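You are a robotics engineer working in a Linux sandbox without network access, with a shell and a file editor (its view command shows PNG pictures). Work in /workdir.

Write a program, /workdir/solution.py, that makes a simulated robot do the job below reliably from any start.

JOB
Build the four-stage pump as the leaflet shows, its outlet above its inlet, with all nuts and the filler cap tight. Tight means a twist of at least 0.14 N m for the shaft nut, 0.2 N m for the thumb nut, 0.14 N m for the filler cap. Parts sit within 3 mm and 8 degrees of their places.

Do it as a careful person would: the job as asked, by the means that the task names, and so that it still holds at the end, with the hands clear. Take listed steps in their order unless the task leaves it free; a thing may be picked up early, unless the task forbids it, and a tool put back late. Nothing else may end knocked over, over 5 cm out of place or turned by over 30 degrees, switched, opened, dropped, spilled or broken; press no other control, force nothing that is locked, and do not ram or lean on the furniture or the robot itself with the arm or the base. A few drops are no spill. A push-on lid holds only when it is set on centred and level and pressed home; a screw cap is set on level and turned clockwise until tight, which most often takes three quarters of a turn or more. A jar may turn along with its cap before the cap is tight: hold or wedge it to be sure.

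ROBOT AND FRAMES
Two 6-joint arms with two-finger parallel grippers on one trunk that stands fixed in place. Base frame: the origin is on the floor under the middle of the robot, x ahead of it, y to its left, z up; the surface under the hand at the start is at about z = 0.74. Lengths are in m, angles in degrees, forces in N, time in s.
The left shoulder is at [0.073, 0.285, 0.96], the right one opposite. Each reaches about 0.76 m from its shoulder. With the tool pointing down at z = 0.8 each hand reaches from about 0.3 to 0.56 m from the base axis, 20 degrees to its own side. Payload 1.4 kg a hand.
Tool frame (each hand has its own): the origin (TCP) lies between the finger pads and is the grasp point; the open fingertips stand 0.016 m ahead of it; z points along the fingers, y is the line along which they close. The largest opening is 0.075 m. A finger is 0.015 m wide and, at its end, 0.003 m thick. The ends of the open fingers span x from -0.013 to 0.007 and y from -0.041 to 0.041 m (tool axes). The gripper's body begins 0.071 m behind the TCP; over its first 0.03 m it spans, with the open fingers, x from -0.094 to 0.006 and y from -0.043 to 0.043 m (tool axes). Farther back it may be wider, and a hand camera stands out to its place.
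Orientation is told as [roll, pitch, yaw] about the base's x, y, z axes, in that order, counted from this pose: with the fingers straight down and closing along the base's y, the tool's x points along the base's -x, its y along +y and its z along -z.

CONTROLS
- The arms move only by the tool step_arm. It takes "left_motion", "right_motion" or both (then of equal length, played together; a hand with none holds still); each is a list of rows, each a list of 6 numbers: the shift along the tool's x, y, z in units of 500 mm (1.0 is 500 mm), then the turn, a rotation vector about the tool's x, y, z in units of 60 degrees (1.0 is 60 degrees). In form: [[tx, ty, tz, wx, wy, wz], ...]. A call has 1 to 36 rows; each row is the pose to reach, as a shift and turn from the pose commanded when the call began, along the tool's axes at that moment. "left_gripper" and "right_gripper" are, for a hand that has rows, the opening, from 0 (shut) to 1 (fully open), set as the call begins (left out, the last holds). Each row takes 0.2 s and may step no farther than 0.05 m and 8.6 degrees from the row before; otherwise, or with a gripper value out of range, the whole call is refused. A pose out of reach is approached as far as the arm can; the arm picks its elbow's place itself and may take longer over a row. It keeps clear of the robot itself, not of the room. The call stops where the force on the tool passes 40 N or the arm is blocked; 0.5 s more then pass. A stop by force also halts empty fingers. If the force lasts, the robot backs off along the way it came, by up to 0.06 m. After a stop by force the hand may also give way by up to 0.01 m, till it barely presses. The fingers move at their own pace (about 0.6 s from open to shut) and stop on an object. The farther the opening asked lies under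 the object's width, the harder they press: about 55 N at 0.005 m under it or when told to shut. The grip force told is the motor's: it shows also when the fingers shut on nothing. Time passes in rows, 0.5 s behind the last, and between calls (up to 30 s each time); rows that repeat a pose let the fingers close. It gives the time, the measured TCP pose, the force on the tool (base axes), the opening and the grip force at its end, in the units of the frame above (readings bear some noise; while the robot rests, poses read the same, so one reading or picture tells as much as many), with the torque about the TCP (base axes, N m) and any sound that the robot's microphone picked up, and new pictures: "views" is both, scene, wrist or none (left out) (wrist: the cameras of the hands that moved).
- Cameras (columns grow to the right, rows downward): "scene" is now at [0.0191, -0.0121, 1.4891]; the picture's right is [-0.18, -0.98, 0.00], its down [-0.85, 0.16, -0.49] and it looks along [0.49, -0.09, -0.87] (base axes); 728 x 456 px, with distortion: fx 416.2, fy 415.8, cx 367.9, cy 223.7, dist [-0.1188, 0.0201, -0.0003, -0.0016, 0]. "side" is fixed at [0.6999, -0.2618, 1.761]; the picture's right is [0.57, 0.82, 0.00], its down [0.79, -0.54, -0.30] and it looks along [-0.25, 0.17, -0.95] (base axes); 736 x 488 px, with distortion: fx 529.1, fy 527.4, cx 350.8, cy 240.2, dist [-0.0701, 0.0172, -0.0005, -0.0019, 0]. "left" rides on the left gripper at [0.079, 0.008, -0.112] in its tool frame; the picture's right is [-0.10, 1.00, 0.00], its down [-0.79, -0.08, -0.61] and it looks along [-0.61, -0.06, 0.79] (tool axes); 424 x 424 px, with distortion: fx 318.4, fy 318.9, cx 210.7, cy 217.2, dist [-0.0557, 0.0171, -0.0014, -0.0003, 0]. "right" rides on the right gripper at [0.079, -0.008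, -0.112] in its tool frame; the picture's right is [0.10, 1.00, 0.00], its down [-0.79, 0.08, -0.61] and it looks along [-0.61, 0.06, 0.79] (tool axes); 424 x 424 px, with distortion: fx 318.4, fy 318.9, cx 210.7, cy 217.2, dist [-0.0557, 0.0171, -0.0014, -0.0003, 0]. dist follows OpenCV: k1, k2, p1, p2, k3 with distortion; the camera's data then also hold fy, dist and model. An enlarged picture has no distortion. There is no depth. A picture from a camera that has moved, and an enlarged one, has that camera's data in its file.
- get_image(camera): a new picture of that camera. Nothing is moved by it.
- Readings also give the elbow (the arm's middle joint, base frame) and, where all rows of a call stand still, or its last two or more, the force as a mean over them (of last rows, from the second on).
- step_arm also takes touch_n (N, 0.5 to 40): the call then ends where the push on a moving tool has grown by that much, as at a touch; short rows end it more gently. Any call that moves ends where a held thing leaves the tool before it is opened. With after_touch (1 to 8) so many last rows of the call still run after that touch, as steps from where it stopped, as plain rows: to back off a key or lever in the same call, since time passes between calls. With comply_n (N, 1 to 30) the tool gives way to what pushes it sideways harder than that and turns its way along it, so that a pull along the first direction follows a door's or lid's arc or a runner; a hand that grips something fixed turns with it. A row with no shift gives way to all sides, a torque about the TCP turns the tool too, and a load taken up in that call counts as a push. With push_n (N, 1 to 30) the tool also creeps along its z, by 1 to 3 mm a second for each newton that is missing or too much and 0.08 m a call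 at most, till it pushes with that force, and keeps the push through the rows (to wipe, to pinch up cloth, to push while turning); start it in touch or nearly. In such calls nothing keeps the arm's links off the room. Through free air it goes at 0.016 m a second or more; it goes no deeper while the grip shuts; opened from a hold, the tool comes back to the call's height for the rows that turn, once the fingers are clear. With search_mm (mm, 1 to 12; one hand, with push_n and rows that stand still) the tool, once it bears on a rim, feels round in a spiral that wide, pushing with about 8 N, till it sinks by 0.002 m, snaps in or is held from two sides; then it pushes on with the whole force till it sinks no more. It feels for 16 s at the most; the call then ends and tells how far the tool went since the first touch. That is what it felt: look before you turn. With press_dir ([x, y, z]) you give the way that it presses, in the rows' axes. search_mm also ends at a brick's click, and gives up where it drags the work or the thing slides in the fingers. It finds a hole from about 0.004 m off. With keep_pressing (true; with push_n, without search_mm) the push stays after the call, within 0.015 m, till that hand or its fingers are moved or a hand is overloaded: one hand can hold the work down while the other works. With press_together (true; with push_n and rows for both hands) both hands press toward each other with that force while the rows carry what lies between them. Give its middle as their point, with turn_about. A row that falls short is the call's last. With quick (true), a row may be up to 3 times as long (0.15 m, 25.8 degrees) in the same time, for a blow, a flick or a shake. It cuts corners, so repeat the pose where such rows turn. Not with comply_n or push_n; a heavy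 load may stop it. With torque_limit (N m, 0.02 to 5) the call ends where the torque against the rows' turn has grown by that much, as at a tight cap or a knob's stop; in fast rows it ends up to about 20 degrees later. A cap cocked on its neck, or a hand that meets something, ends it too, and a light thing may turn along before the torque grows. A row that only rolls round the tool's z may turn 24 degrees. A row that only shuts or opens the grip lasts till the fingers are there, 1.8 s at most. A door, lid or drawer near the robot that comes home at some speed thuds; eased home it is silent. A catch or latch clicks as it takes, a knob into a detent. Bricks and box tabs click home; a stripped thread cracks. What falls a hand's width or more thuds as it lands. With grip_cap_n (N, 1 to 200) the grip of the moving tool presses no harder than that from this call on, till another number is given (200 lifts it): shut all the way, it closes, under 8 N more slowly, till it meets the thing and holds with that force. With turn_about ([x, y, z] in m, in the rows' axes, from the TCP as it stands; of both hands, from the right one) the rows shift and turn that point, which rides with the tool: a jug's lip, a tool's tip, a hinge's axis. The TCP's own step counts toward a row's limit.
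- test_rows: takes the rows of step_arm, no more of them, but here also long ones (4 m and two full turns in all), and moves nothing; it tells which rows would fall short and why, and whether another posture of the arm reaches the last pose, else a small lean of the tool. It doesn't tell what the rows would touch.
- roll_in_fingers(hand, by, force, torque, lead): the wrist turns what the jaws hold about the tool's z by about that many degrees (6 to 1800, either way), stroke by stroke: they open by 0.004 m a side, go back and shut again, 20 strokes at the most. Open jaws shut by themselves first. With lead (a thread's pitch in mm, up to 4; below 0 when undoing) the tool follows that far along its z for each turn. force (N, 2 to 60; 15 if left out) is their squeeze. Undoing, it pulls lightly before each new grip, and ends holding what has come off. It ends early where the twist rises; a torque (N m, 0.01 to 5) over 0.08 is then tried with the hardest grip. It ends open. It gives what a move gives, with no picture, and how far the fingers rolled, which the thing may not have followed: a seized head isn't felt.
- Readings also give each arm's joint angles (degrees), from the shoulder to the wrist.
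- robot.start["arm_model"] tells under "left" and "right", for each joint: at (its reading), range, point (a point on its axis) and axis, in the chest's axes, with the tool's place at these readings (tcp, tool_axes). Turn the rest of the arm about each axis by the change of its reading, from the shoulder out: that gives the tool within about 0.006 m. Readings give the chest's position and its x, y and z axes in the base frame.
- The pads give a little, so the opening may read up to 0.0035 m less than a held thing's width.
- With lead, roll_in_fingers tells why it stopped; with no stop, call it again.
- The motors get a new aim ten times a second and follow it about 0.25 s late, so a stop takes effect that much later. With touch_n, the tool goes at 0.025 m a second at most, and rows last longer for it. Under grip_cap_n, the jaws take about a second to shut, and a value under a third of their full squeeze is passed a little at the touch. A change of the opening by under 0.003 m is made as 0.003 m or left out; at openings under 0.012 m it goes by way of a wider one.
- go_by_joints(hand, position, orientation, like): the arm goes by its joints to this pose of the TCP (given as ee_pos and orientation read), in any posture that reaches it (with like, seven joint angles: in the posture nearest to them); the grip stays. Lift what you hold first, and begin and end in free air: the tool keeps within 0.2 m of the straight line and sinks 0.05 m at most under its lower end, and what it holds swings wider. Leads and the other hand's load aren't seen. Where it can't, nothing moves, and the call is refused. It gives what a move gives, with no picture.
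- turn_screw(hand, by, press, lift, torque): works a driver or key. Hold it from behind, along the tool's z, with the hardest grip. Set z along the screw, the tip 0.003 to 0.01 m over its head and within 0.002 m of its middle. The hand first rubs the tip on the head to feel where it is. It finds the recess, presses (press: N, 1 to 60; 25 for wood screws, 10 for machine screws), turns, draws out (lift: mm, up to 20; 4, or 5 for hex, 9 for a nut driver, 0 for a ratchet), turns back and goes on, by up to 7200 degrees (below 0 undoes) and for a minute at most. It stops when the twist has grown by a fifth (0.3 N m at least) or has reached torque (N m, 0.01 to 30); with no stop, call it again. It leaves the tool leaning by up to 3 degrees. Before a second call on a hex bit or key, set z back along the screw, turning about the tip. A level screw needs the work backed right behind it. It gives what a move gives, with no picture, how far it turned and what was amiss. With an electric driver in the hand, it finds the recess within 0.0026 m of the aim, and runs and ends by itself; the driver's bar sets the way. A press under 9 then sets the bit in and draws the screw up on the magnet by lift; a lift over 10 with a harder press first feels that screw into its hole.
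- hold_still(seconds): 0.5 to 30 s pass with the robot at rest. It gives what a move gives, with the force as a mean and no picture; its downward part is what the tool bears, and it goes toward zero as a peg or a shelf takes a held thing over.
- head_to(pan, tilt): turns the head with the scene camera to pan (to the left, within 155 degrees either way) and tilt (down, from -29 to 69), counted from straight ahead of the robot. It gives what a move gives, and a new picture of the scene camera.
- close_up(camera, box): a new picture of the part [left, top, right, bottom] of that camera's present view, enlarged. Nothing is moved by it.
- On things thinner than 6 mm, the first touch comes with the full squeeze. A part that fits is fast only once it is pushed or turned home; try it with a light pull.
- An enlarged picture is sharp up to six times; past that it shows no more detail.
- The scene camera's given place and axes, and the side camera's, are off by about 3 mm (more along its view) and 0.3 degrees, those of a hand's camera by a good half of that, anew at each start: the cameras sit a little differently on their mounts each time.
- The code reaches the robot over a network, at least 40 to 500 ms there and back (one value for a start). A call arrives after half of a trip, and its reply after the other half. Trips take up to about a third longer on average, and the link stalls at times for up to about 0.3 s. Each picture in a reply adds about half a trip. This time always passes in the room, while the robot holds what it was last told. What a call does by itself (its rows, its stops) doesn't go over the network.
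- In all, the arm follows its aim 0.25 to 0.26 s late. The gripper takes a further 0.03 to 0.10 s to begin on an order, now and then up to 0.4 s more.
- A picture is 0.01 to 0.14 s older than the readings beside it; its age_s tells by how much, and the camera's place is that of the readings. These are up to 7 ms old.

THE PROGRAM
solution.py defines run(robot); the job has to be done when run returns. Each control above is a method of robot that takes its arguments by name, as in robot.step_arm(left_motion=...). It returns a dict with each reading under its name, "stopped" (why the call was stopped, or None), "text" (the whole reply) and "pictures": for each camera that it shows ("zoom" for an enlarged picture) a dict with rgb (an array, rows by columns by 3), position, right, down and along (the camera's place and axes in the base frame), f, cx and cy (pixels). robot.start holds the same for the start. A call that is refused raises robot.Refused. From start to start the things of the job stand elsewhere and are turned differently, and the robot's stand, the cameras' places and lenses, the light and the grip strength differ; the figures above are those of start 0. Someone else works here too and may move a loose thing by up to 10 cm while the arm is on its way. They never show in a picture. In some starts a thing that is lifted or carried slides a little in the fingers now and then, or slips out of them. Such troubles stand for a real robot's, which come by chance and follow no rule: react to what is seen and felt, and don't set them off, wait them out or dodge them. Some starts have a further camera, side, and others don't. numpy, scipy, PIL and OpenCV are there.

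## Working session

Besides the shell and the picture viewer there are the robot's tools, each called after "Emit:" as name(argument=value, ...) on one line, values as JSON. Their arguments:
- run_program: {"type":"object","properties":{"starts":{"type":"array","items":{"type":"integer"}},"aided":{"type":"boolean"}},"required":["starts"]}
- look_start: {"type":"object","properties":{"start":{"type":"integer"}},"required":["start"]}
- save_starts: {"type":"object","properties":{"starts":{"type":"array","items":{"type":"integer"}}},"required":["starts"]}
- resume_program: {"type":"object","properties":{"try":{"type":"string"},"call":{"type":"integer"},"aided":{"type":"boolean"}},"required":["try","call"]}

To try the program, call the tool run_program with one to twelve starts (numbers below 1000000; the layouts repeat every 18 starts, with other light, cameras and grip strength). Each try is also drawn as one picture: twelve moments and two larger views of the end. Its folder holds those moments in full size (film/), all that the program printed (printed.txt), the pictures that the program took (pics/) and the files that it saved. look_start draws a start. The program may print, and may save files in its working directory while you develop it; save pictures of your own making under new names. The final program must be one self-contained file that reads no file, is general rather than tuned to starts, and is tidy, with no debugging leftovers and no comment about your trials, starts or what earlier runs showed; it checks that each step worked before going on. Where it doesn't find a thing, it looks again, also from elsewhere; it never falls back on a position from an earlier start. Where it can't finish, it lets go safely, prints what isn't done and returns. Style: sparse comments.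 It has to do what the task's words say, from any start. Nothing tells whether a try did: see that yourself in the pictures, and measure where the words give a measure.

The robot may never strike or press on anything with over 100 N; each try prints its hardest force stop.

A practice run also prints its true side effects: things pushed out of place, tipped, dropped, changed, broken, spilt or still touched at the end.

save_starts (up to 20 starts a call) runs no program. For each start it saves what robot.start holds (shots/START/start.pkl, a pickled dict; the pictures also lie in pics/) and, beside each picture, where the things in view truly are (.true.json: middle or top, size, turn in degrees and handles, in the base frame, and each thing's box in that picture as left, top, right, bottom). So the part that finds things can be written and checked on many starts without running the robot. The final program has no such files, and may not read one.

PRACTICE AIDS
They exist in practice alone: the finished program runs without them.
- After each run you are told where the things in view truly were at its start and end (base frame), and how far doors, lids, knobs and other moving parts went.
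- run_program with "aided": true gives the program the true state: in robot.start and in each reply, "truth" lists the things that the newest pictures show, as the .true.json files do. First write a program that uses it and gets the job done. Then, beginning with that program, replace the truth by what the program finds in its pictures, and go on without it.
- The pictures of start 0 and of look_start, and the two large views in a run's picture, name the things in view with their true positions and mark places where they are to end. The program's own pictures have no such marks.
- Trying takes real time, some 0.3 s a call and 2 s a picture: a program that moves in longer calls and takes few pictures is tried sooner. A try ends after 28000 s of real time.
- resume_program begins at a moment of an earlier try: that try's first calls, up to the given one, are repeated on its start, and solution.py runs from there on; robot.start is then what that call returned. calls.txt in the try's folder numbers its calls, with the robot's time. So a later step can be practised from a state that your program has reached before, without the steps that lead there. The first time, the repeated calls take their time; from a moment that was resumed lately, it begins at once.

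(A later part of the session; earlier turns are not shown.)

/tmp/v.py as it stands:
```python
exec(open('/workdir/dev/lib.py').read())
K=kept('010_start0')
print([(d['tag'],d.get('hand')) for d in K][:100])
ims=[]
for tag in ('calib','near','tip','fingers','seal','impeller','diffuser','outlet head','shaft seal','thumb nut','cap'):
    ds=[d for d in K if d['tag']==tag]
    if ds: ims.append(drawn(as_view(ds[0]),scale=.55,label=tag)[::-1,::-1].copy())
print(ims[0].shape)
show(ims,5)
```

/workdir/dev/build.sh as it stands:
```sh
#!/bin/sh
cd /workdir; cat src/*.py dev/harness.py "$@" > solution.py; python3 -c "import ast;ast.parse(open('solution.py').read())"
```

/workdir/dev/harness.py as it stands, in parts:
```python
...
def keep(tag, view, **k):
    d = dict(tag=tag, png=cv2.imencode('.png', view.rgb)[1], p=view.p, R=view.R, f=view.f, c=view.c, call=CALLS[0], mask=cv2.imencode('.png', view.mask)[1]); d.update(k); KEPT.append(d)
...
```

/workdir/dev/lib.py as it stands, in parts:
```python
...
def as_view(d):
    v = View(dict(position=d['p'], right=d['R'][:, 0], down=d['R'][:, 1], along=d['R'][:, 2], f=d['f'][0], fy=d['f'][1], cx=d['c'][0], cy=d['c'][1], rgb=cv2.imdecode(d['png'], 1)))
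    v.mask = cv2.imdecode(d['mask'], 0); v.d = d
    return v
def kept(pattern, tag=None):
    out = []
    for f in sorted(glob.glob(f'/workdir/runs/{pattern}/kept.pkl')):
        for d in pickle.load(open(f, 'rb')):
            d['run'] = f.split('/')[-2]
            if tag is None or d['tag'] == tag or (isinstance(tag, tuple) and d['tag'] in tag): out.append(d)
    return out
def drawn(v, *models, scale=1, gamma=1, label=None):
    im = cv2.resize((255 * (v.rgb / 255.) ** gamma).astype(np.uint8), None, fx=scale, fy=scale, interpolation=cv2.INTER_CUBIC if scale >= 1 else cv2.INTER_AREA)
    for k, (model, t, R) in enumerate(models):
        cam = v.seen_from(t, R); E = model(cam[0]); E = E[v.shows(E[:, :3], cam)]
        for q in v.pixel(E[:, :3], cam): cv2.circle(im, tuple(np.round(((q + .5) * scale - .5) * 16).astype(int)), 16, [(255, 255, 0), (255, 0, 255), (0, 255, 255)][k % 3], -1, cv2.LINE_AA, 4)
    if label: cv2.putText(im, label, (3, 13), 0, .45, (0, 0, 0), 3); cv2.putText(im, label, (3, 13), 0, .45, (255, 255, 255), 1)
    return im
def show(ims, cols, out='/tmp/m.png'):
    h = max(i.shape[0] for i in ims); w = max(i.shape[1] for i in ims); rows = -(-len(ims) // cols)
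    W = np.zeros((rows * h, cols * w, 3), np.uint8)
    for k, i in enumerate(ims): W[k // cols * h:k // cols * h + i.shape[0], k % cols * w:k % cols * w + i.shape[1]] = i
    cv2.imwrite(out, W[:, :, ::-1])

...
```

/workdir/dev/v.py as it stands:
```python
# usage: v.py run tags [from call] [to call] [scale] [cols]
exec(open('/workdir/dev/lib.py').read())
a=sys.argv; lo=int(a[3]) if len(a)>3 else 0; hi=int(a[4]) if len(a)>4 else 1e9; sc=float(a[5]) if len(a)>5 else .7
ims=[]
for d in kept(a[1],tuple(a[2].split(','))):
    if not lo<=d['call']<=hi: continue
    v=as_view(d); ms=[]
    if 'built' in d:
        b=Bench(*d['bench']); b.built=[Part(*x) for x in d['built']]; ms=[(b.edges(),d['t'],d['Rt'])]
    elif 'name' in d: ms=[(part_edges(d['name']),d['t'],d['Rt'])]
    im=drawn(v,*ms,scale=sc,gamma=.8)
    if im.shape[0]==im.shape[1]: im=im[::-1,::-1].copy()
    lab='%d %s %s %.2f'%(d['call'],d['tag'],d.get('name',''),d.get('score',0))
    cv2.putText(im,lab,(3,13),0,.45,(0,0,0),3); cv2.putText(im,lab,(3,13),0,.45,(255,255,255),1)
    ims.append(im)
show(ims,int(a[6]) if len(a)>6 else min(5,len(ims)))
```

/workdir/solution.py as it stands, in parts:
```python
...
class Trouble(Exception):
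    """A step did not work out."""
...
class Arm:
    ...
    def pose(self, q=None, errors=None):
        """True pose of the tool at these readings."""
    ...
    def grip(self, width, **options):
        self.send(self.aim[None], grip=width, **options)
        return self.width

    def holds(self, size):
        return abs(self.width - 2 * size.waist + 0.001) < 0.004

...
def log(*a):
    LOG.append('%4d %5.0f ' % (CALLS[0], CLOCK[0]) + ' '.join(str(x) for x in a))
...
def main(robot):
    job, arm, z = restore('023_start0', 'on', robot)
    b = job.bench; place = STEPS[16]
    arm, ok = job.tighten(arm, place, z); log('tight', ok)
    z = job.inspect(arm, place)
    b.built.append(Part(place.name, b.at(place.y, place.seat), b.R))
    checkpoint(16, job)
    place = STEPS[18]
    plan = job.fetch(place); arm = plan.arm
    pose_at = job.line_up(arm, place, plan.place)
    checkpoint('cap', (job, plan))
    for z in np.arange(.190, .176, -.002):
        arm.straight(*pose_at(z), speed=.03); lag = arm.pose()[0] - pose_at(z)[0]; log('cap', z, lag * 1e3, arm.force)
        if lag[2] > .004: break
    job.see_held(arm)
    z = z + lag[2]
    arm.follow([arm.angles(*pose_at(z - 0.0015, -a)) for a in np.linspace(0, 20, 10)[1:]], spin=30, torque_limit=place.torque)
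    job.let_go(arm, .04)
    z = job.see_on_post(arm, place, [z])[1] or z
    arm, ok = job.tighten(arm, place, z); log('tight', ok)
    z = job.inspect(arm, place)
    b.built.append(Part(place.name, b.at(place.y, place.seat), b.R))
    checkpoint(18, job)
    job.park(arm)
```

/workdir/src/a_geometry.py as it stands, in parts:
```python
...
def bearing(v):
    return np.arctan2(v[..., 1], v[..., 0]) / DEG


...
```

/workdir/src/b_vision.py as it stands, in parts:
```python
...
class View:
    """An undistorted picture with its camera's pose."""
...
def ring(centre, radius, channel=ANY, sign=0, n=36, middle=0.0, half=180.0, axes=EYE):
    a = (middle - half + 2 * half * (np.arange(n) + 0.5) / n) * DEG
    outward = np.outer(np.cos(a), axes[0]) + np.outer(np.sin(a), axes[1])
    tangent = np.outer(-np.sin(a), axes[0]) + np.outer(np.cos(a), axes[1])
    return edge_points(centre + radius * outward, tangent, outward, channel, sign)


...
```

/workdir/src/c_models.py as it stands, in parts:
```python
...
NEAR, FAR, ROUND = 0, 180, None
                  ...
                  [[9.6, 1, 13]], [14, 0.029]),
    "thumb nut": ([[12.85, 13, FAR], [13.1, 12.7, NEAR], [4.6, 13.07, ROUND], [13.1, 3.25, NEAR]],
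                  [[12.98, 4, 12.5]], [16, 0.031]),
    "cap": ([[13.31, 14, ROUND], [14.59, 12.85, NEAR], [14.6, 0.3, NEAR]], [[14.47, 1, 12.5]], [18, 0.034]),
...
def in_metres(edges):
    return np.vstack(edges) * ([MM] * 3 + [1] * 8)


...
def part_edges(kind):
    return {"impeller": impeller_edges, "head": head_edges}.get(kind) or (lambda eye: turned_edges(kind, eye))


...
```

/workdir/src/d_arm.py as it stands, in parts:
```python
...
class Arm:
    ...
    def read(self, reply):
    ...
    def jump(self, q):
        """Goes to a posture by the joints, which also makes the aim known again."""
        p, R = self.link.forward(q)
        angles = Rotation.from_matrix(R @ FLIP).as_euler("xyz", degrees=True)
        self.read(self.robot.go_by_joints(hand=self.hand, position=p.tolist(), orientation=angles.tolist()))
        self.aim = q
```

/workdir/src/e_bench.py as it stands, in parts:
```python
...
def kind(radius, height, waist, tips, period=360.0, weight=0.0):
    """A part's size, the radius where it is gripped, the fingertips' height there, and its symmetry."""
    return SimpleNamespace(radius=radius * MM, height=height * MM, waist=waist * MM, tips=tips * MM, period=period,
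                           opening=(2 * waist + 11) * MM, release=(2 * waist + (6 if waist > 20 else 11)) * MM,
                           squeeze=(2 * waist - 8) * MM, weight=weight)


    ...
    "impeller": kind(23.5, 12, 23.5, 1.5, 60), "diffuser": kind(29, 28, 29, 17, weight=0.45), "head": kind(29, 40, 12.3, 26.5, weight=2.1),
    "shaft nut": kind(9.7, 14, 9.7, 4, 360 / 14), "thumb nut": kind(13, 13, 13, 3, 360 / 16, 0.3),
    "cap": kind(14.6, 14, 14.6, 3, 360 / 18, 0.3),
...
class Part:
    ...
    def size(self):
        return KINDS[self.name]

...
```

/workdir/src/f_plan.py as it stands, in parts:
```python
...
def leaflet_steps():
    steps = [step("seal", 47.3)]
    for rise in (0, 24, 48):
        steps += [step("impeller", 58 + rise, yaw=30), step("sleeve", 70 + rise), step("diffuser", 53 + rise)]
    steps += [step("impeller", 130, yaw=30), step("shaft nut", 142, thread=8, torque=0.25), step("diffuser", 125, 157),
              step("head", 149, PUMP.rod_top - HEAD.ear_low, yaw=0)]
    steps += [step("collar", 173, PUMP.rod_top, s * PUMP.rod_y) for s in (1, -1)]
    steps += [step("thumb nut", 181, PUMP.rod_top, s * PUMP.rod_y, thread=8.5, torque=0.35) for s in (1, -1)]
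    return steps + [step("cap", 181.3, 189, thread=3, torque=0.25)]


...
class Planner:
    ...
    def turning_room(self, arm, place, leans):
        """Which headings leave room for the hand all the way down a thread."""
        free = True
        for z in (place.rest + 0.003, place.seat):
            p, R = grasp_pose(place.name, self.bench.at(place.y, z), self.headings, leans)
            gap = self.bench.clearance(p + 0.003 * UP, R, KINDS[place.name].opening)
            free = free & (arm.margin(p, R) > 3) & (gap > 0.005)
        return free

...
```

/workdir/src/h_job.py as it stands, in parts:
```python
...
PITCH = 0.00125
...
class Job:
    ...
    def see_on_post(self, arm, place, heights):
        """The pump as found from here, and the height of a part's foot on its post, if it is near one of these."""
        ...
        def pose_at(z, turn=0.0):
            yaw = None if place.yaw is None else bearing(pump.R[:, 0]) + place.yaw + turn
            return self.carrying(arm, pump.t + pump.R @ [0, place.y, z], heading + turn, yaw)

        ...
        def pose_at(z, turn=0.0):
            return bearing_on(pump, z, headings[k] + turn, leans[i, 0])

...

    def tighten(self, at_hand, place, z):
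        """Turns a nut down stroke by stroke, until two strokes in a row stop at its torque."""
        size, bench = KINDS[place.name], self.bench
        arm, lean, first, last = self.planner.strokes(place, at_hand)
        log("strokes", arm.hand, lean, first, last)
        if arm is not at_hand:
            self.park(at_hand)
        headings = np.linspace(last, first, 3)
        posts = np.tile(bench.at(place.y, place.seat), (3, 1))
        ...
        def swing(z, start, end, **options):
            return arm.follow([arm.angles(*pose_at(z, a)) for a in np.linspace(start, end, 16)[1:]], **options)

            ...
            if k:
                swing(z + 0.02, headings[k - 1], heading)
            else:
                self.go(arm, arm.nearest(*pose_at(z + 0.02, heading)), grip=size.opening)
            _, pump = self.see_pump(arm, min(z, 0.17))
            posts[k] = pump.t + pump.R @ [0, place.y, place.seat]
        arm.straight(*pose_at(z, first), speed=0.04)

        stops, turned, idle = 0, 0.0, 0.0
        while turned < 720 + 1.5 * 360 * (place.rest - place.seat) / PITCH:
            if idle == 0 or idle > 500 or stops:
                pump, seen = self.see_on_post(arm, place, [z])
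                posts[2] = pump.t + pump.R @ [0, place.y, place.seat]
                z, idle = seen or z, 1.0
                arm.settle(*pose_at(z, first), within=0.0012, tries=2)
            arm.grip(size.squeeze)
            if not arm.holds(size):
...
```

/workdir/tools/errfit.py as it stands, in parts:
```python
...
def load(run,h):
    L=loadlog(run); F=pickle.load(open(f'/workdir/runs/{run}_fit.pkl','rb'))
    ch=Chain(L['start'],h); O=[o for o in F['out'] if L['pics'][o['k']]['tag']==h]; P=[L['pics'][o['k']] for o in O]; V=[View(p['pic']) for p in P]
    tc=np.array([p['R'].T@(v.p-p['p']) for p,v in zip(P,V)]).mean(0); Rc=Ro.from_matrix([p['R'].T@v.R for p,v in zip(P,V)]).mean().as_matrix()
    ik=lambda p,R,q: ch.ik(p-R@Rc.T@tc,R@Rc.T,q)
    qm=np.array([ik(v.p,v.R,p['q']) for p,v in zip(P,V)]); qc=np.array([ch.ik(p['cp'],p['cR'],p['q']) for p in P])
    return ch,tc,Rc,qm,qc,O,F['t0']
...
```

```bash
cd /workdir; d=$(ls -d runs/*/ | tail -1); cut -c1-150 $d/log.txt | grep -v " go "
```

```text
 733     0 strokes right 42.5 99.93005457724054 -30.06994542275946
 735  1052 pump 0.63 [1.83 2.44 0.53] [-0.01  0.12 -0.02]
 737  1055 pump 0.72 [ 1.33 -0.45 -0.5 ] [ 0.02 -0.03 -0.07]
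 739  1058 pump 0.66 [ 1.25 -0.32 -0.53] [ 0.12  0.05 -0.03]
 741  1060 pump 0.59 [ 1.18 -0.78 -0.15] [ 0.31  0.05 -0.05]
 742  1060 on post thumb nut 0.66 [  0.35  50.39 189.47] [ 0.29  0.14 -1.76]
 746  1070 stroke z 189.5 to -30 True [ 0.37 -0.01 -5.71] [-1.7 -4.8 -1.6] [0.1  0.01 0.03] 0.025
 750  1081 stroke z 189.0 to -30 True [ 0.99 -0.28  0.02] [-2.6 -4.1 -1. ] [-0.16  0.29  0.05] 0.0242
 754  1092 stroke z 188.6 to -30 True [ 1.13 -0.24  0.69] [-1.4 -4.7 -0.1] [-0.14  0.19  0.09] 0.0245
 758  1103 stroke z 188.1 to -29 True [1.01 0.08 0.16] [ -8.6 -12.9  -1.8] [0.01 0.1  0.1 ] 0.0247
 761  1109 pump 0.62 [ 1.17 -0.83 -0.59] [ 0.27  0.06 -0.08]
 762  1109 on post thumb nut 0.64 [  0.21  50.41 187.81] [ 0.34  0.37 -2.3 ]
 765  1116 stroke z 187.8 to -30 True [ 0.79 -0.03 -0.36] [-2.1 -4.5 -1. ] [-0.02 -0.07  0.08] 0.0242
 769  1127 stroke z 187.4 to -30 True [ 1.83 -0.8  -1.28] [-0.6 -2.4  0.9] [-0.11  0.15  0.05] 0.0245
 773  1138 stroke z 186.9 to -29 True [ 0.91 -0.01 -0.41] [-1.1 -3.9 -0.3] [-0.12  0.17  0.07] 0.0247
 777  1149 stroke z 186.5 to -29 True [ 1.32 -0.35 -0.38] [-1.1 -3.3 -0.7] [-0.22  0.31  0.03] 0.0242
 780  1154 pump 0.63 [ 1.39 -0.9  -0.53] [ 0.29  0.04 -0.09]
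 781  1154 on post thumb nut 0.66 [  0.04  50.21 186.03] [ 0.41  0.3  -2.42]
 785  1164 stroke z 186.0 to -29 True [ 0.45  0.46 -1.57] [-1.9 -3.6  0.2] [-0.14  0.13  0.02] 0.0244
 789  1175 stroke z 185.6 to -30 True [0.74 0.3  0.28] [-3.  -4.1  0.7] [-0.14  0.14  0.08] 0.0248
 793  1186 stroke z 185.1 to -30 True [ 1.31  0.02 -0.81] [-3.  -5.9 -1.4] [-0.13  0.22  0.1 ] 0.0242
 797  1198 stroke z 184.7 to -29 True [1.08 0.01 0.51] [-1.  -3.2 -0.8] [-0.21  0.07  0.03] 0.0242
 800  1204 pump 0.59 [ 0.93 -0.61 -0.03] [ 0.14 -0.03 -0.13]
 801  1204 on post thumb nut 0.63 [  0.4   50.42 184.25] [ 0.35  0.07 14.31]
 805  1215 stroke z 184.2 to -30 True [ 0.29  0.77 -3.77] [-2.6 -4.9 -2.1] [ 0.19 -0.04  0.06] 0.025
 809  1226 stroke z 183.8 to -30 True [ 1.25  0.25 -0.15] [-2.5 -4.4  0. ] [-0.19  0.16  0.06] 0.0242
 813  1237 stroke z 183.3 to -30 True [ 0.84 -0.06  0.18] [ -9.6 -10.2  -0.3] [ 0.05  0.16 -0.01] 0.0242
 817  1248 stroke z 182.9 to -30 True [ 1.6  -0.46  0.52] [ -8.7 -11.3  -4. ] [ 0.05 -0.11  0.11] 0.0247
 820  1254 pump 0.60 [ 1.38 -0.09 -0.19] [ 0.22  0.03 -0.05]
 821  1254 on post thumb nut 0.63 [  0.19  50.19 182.1 ] [ 0.65  0.29 -1.93]
 825  1265 stroke z 182.1 to -30 True [ 1.    0.45 -3.96] [-4.3 -6.7  0.7] [ 0.16 -0.2   0.05] 0.0245
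 829  1278 stroke z 181.7 to -30 True [ 2.5  -0.55 -0.25] [-1.3 -3.8  0. ] [-0.06  0.05  0.  ] 0.0242
 833  1292 stroke z 181.2 to -30 True [ 1.71 -0.31  0.93] [3.  3.3 1.5] [0.06 0.09 0.06] 0.0247
 837  1308 stroke z 181.0 to -29 True [1.15 0.08 0.42] [-4.  -6.   0.6] [-0.06  0.02  0.13] 0.0244
 840  1314 pump 0.34 [ 1.69 -0.94  2.71] [ 0.13  0.05 -0.04]
 841  1314 on post thumb nut 0.54 [  1.66  50.06 180.25] [ 0.37  0.1  12.09]
 843  1322    >> step_arm stopped in row 16 (right hand): the torque grew by the amount asked; the commanded pose is now the measured one stopped in r
 843  1322 stroke z 180.2 to 31 False [-0.2   2.32  1.83] [ 0.4  0.3 -0.4] [ 0.27 -0.09 -0.06] 0.0241
 846  1326 pump 0.31 [1.32 1.04 1.97] [-0.17 -0.13  0.09]
 847  1326 on post thumb nut 0.58 [  1.31  50.09 180.13] [ 0.3   0.2  13.13]
 850  1331    >> step_arm stopped in row 5 (right hand): the torque grew by the amount asked; the commanded pose is now the measured one stopped in ro
 850  1331 stroke z 180.1 to 85 False [-0.36  2.01 -0.27] [-6.6 -2.4 -2.8] [ 0.2  -0.02 -0.08] 0.0241
 851  1332 tight True
 853  1334 pump 0.34 [0.5  1.61 0.18] [ 0.05 -0.1   0.02]
 854  1334 on post thumb nut 0.56 [ -0.23  51.35 181.38] [-0.53  0.45  6.29]
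 854  1334 CHECKPOINT 16 854
 856  1339 sight cap 0.74 [ 3.67 -1.69  2.36] [-0.55  0.12 11.11]
 856  1339 plan cap right {'cost': 1.957, 'lean': 27.5, 'pick': -30.07, 'place': 4.93, 'lowest': 0.184}
 858  1341 sight cap 0.76 [-0.41  1.03  0.18] [-0.58  0.36 11.18]
 865  1352 gripped cap miss 0.6 width 27.4 [ 0.8  -0.11 -0.41] [-1.6  2.1  1.3]
 868  1358 held cap 0.80 [ 0.12 -0.03  0.06] [ 0.48  0.12 -0.43]
 869  1358 pump 0.37 [ 0.96 -0.38  0.22] [-0.    0.04 -0.05]
 874  1366 lined up 1.6
 875  1366 held cap 0.82 [ 0.03 -0.01 -0.03] [ 0.01  0.04 -0.1 ]
 876  1366 pump 0.40 [ 0.97 -0.02  0.11] [-0.11 -0.01 -0.01]
 881  1374 lined up 0.8
 882  1374 held cap 0.83 [ 0.05  0.01 -0.06] [-0.04  0.04 -0.03]
 883  1374 pump 0.39 [-0.22  2.06  0.18] [-0.17 -0.05  0.04]
 886  1380 lined up 0.6
 886  1380 CHECKPOINT cap 886
 887  1381 cap 0.19 [-0.69  0.87  1.27] [-1.8  0.2  0.3]
 888  1382 cap 0.188 [0.88 0.87 2.54] [2.5 1.7 1.3]
 889  1383 cap 0.186 [-0.08  2.38  4.39] [1.9 1.5 1.6]
 890  1383 held cap 0.83 [ 0.02  0.01 -0.  ] [-0.09  0.09 -0.1 ]
 893  1387 pump 0.39 [0.43 1.92 1.4 ] [-0.05  0.29  0.14]
 894  1387 on post cap 0.22 [  0.13   2.08 187.8 ] [-1.66 -0.11  7.46]
 894  1387 strokes right 37.5 104.93005457724054 -45.06994542275946
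 896  1390 pump 0.35 [3.63 0.36 0.26] [0.03 0.27 0.05]
 898  1394 pump 0.33 [ 1.89 -0.34  1.05] [ 0.06  0.08 -0.02]
 900  1398 pump 0.36 [1.39 0.36 1.46] [-0.1  -0.17  0.04]
 902  1401 pump 0.35 [0.54 0.2  2.16] [-0.07 -0.16  0.02]
 903  1401 on post cap 0.31 [  1.08   0.72 190.18] [-0.86  0.95  0.06]
 907  1413 stroke z 190.4 to -44 True [-0.92  4.43 -1.17] [-7.4 -8.6 -2.4] [-0.2   0.05  0.15] 0.0274
 911  1427 stroke z 189.9 to -44 True [0.64 3.29 0.46] [-1.9 -1.5 -0.7] [-0.22  0.08  0.09] 0.0274
 915  1441 stroke z 189.4 to -44 True [0.47 3.37 0.57] [-1.8 -1.6 -1. ] [-0.34  0.19  0.11] 0.0274
 919  1453 stroke z 188.8 to -43 True [ 1.27  2.2  -2.28] [3.  4.4 1.7] [-0.36  0.17  0.04] 0.0276
 922  1459 pump 0.35 [ 1.55 -0.53  2.82] [ 0.12 -0.1  -0.01]
 923  1459 on post cap 0.31 [  1.11   0.39 184.64] [-1.81  1.13 -0.3 ]
 927  1470 stroke z 188.3 to -44 True [-0.43  3.46 -0.86] [-4.  -3.2  0.5] [-0.16  0.02  0.04] 0.0274
 931  1484 stroke z 187.8 to -45 True [-1.12  4.34  3.79] [-7.4 -7.3  0.2] [-0.08  0.17  0.07] 0.027
 935  1496 stroke z 187.3 to -44 True [ 0.25  3.11 -0.03] [-0.3  0.6  0.5] [-0.19  0.08  0.06] 0.0274
 939  1505    >> step_arm stopped in row 5 (right hand): the torque grew by the amount asked; the commanded pose is now the measured one stopped in ro
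 939  1505 stroke z 186.8 to 78 False [-0.68  2.31  1.87] [-3.5 -2.  -1.8] [ 0.14 -0.13 -0.17] 0.027
 942  1508 pump 0.35 [ 1.43 -0.45  2.76] [ 0.07 -0.11 -0.01]
 943  1508 on post cap 0.27 [  0.98  -0.11 183.19] [-0.52  1.18 14.82]
 947  1514    >> step_arm stopped in row 3 (right hand): the torque grew by the amount asked; the commanded pose is now the measured one stopped in ro
 947  1514 stroke z 186.7 to 100 False [ 0.95  0.01 -4.27] [-6.9 -2.5  0. ] [ 0.15 -0.08 -0.15] 0.0274
 948  1514 tight True
 950  1518 pump 0.32 [ 1.31  0.88 -0.49] [ 0.04 -0.53 -0.27]
 951  1518 on post cap 0.23 [ -0.52   1.08 186.32] [-0.52  0.06 13.83]
 953  1520 pump 0.39 [ 1.7   0.98 -0.61] [ 0.06 -0.05 -0.06]
 954  1520 on post cap 0.23 [ -0.32   1.95 185.66] [-1.02  0.25 -1.92]
 954  1520 CHECKPOINT 18 954
```

```bash
cd /workdir; python3 dev/v.py 024_start0 post,pump 820 955 0.75 5; python3 - <<'E'
exec(open('/workdir/dev/lib.py').read())
ims=[]
for d in kept('024_start0',('post','pump')):
    if d['call'] in (821,840,841,853,854,869,894,923,950,951):
        v=as_view(d); ms=[(part_edges(d['name']),d['t'],d['Rt'])] if 'name' in d else []
        im=drawn(v,*ms,scale=.72,gamma=.8)[::-1,::-1].copy(); cv2.putText(im,str(d['call']),(3,13),0,.45,(255,255,0),1); ims.append(im)
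show(ims,5)
E
```

```text
(no output)
```

View /tmp/m.png

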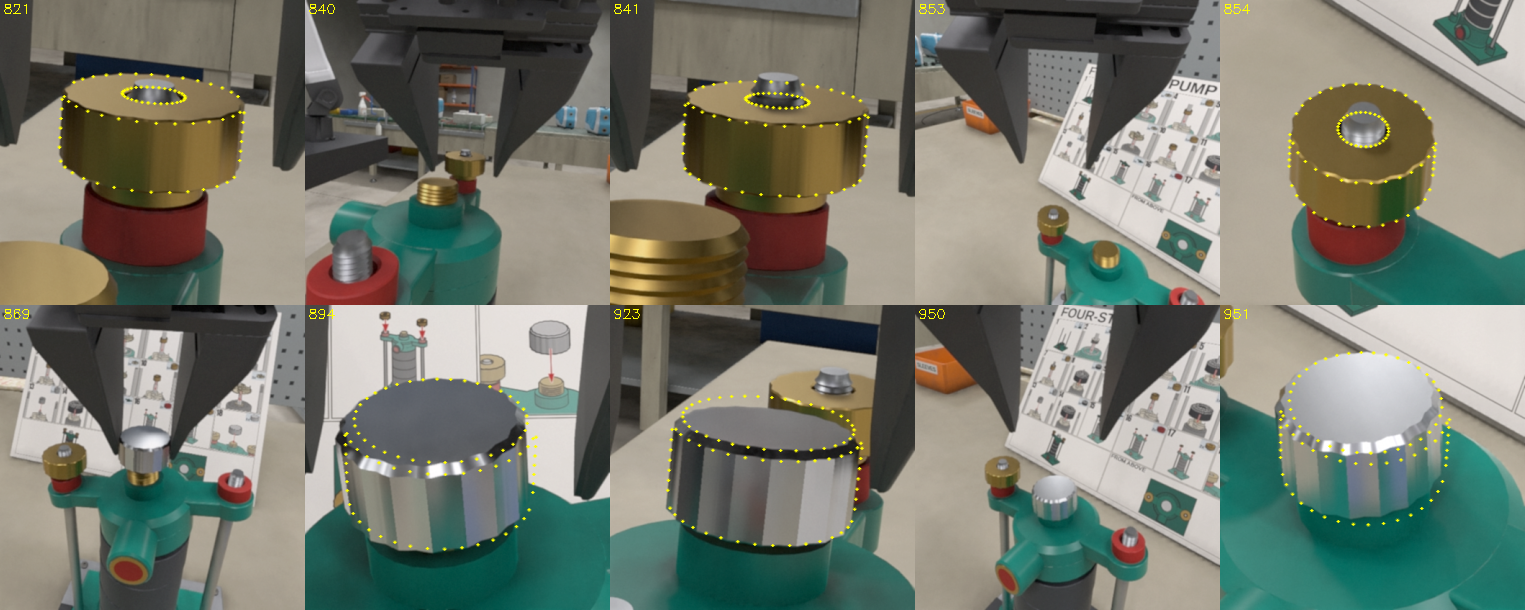

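```bash
cd /workdir; python3 - <<'E'
exec(open('/workdir/dev/lib.py').read())
ims=[]
def skirt(eye):
    f=bearing(eye)
    return in_metres([ring([0,0,z],8.0,n=14,middle=f,half=80) for z in (0,-2)])
for d in kept('024_start0','post')+kept('023_start0',('held','sight')):
    if d['call'] in (742,781,801,821,701,725):
        v=as_view(d)
        im=drawn(v,(skirt,d['t'],d['Rt']),scale=1.15,gamma=.8)[::-1,::-1].copy(); cv2.putText(im,str(d['call']),(3,13),0,.45,(255,255,0),1); ims.append(im)
show(ims,3)
E
```

```text
(no output)
```

View /tmp/m.png

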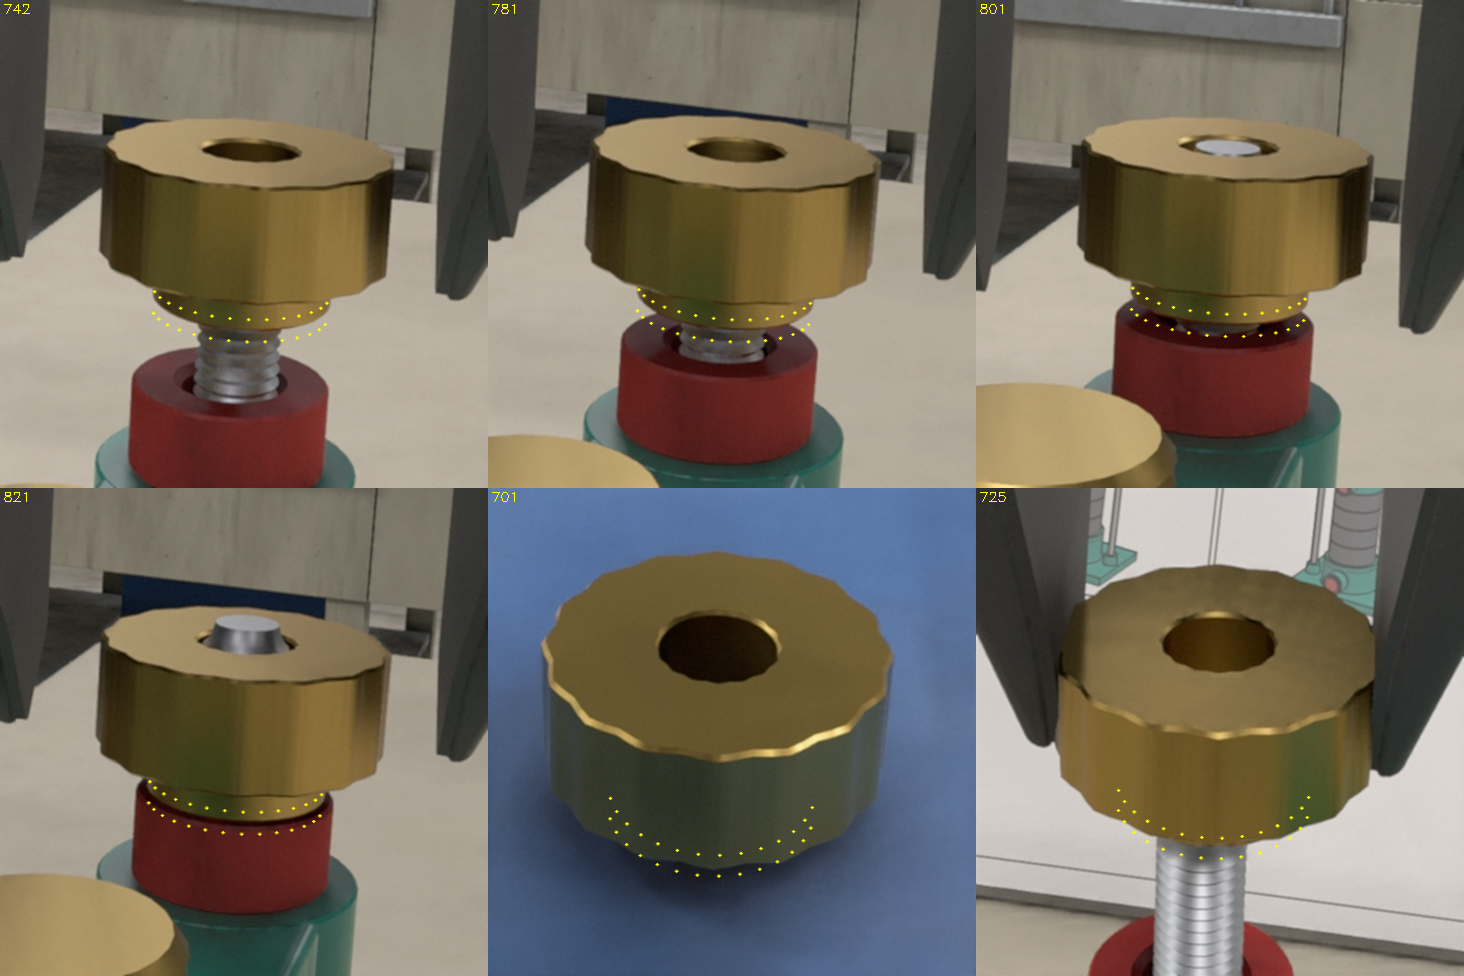

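```bash
cd /workdir; cat > dev/sub.py <<'E'
def sub(f,*pairs):
    s=open('/workdir/src/'+f).read()
    for a,b in pairs:
        assert s.count(a)==1,(f,a,s.count(a))
        s=s.replace(a,b)
    open('/workdir/src/'+f,'w').write(s)
E
python3 - <<'E'
exec(open('/workdir/dev/sub.py').read())
sub('c_models.py',('''[[12.85, 13, FAR], [13.1, 12.7, NEAR], [4.6, 13.07, ROUND], [13.1, 3.25, NEAR]],
                  [[12.98, 4, 12.5]]''','''[[12.85, 14, FAR], [13.1, 13.7, NEAR], [4.6, 14.07, ROUND], [13.1, 4.25, NEAR]],
                  [[12.98, 5, 13.5]]'''))
sub('e_bench.py',('kind(13, 13, 13, 3,','kind(13, 14, 13, 4,'))
sub('f_plan.py',('thread=8.5','thread=7.7'),('thread=3,','thread=4,'),('> 3) & (gap','> 4) & (gap'))
s=open('/workdir/src/h_job.py').read()
a=s.index('        stops, turned, idle = 0'); 
s=s[:a]+'''        stops, turned, unseen = 0, 0.0, np.inf
        while turned < 720 + 1.5 * 360 * (place.rest - place.seat) / PITCH:
            if unseen > 500 or until and z < until + 0.001:
                pump, seen = self.see_on_post(arm, place, [z])
                posts[2] = pump.t + pump.R @ [0, place.y, place.seat]
                z, unseen = seen or z, 0.0
            end = last if until is None else max(last, first - (z - until) / PITCH * 360)
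            if end > first - 15:
                break
            arm.grip(size.squeeze)
            if not arm.holds(size):
                raise Trouble("the fingers missed the %s" % place.name)
            free = swing(z - 0.0015, first, end, spin=40 if z > place.seat + 0.0012 else 25, torque_limit=place.torque)
            heading = bearing(-arm.pose()[1][:, 0])
            log("stroke z %.1f" % (z * 1e3), "to %.0f" % heading, free, (arm.pose()[0] - pose_at(z, heading)[0]) * 1e3, arm.force, arm.torque, arm.width)
            turned, unseen = turned + first - heading, unseen + first - heading
            z = max(z - (first - heading) / 360 * PITCH, place.seat)
            arm.grip(size.opening)
            stops = 0 if free else stops + 1
            if stops > 1 and first - heading < 30 or stops > 4 or end > last:
                break
            swing(z, heading, first, spin=42)
        return arm, stops > 1
'''
s=s.replace('def tighten(self, at_hand, place, z):','def tighten(self, at_hand, place, z, until=None):')
open('/workdir/src/h_job.py','w').write(s)
E
python3 - <<'E'
import cv2,glob,numpy as np
ims=[cv2.imread(f'/workdir/runs/004_start10/pics/00{k}_zoom.png') for k in (4,5,6,7)]
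print([i.shape for i in ims])
h=max(i.shape[0] for i in ims); w=max(i.shape[1] for i in ims)
W=np.zeros((2*h,2*w,3),np.uint8)
for k,i in enumerate(ims): W[k//2*h:k//2*h+i.shape[0],k%2*w:k%2*w+i.shape[1]]=i
cv2.imwrite('/tmp/m.png',W)
E
awk '/^def run/{p=1} p' runs/004_start10/solution.py | head -40
```

```text
[(453, 728, 3), (453, 728, 3), (453, 728, 3), (486, 736, 3)]
def run(robot):
    A={h:Arm(robot,h) for h in ('left','right')}
    A['left'].sync([0.22,0.47,0.98],rot([0,0,30])); A['right'].sync([0.22,-0.47,0.98],rot([0,0,-30]))
    c,b=find_pump(robot); print('pump',b)
    zoom(robot,c,'scene',b+[0,0,0.05],95)
    zoom(robot,c,'scene',b,55)
    zoom(robot,c,'scene',b+[0,0,0.14],55)
    sd=Cam(robot.start['pictures']['side'])
    zoom(robot,sd,'side',b+[0,0,0.05],90)
    pickle.dump(dict(b=b,start={k:v for k,v in robot.start.items() if k!='pictures'}),open('log.pkl','wb'))
```

View /tmp/m.png

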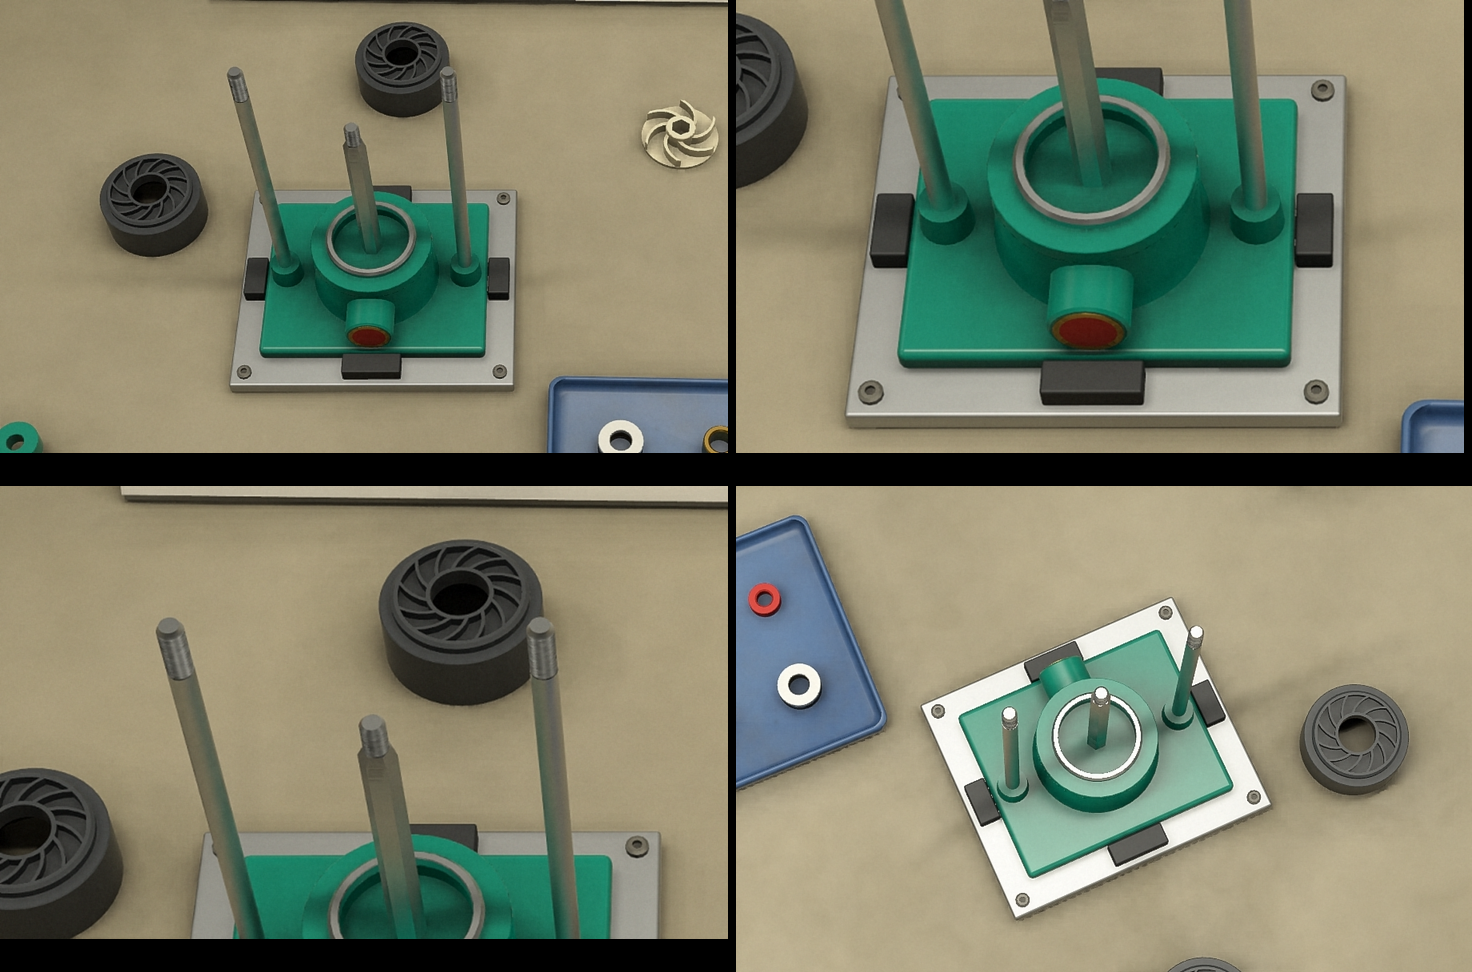

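```bash
cd /workdir; cat > /tmp/main.py <<'E'
def main(robot):
    job = Job(robot)
    for a in job.arms: a.jump(a.home)
    r = robot.head_to(pan=0, tilt=56); scene = View(r['pictures']['scene'])
    keep('scene', scene, truth=r.get('truth'), K=scene.K, dist=scene.dist)
    w, h = scene.size / 4
    for x in np.arange(130, 500, w * .62):
        for y in (125, 185, 245):
            keep('tile', View(robot.close_up(camera='scene', box=[float(x), float(y), float(x + w), float(y + h)])['pictures']['zoom']))
E
dev/build.sh /tmp/main.py; python3 - <<'E'
import json,glob
for i in range(18):
  for f in ('scene','side','left','right'):
    try: th=json.load(open(f'/workdir/shots/{i}/pics/000_{f}.true.json'))['things']
    except: continue
    for x in th:
        if 'leaf' in x['name'] or 'tray' in x['name']: print(i,f,x)
E
```

```text
(no output)
```

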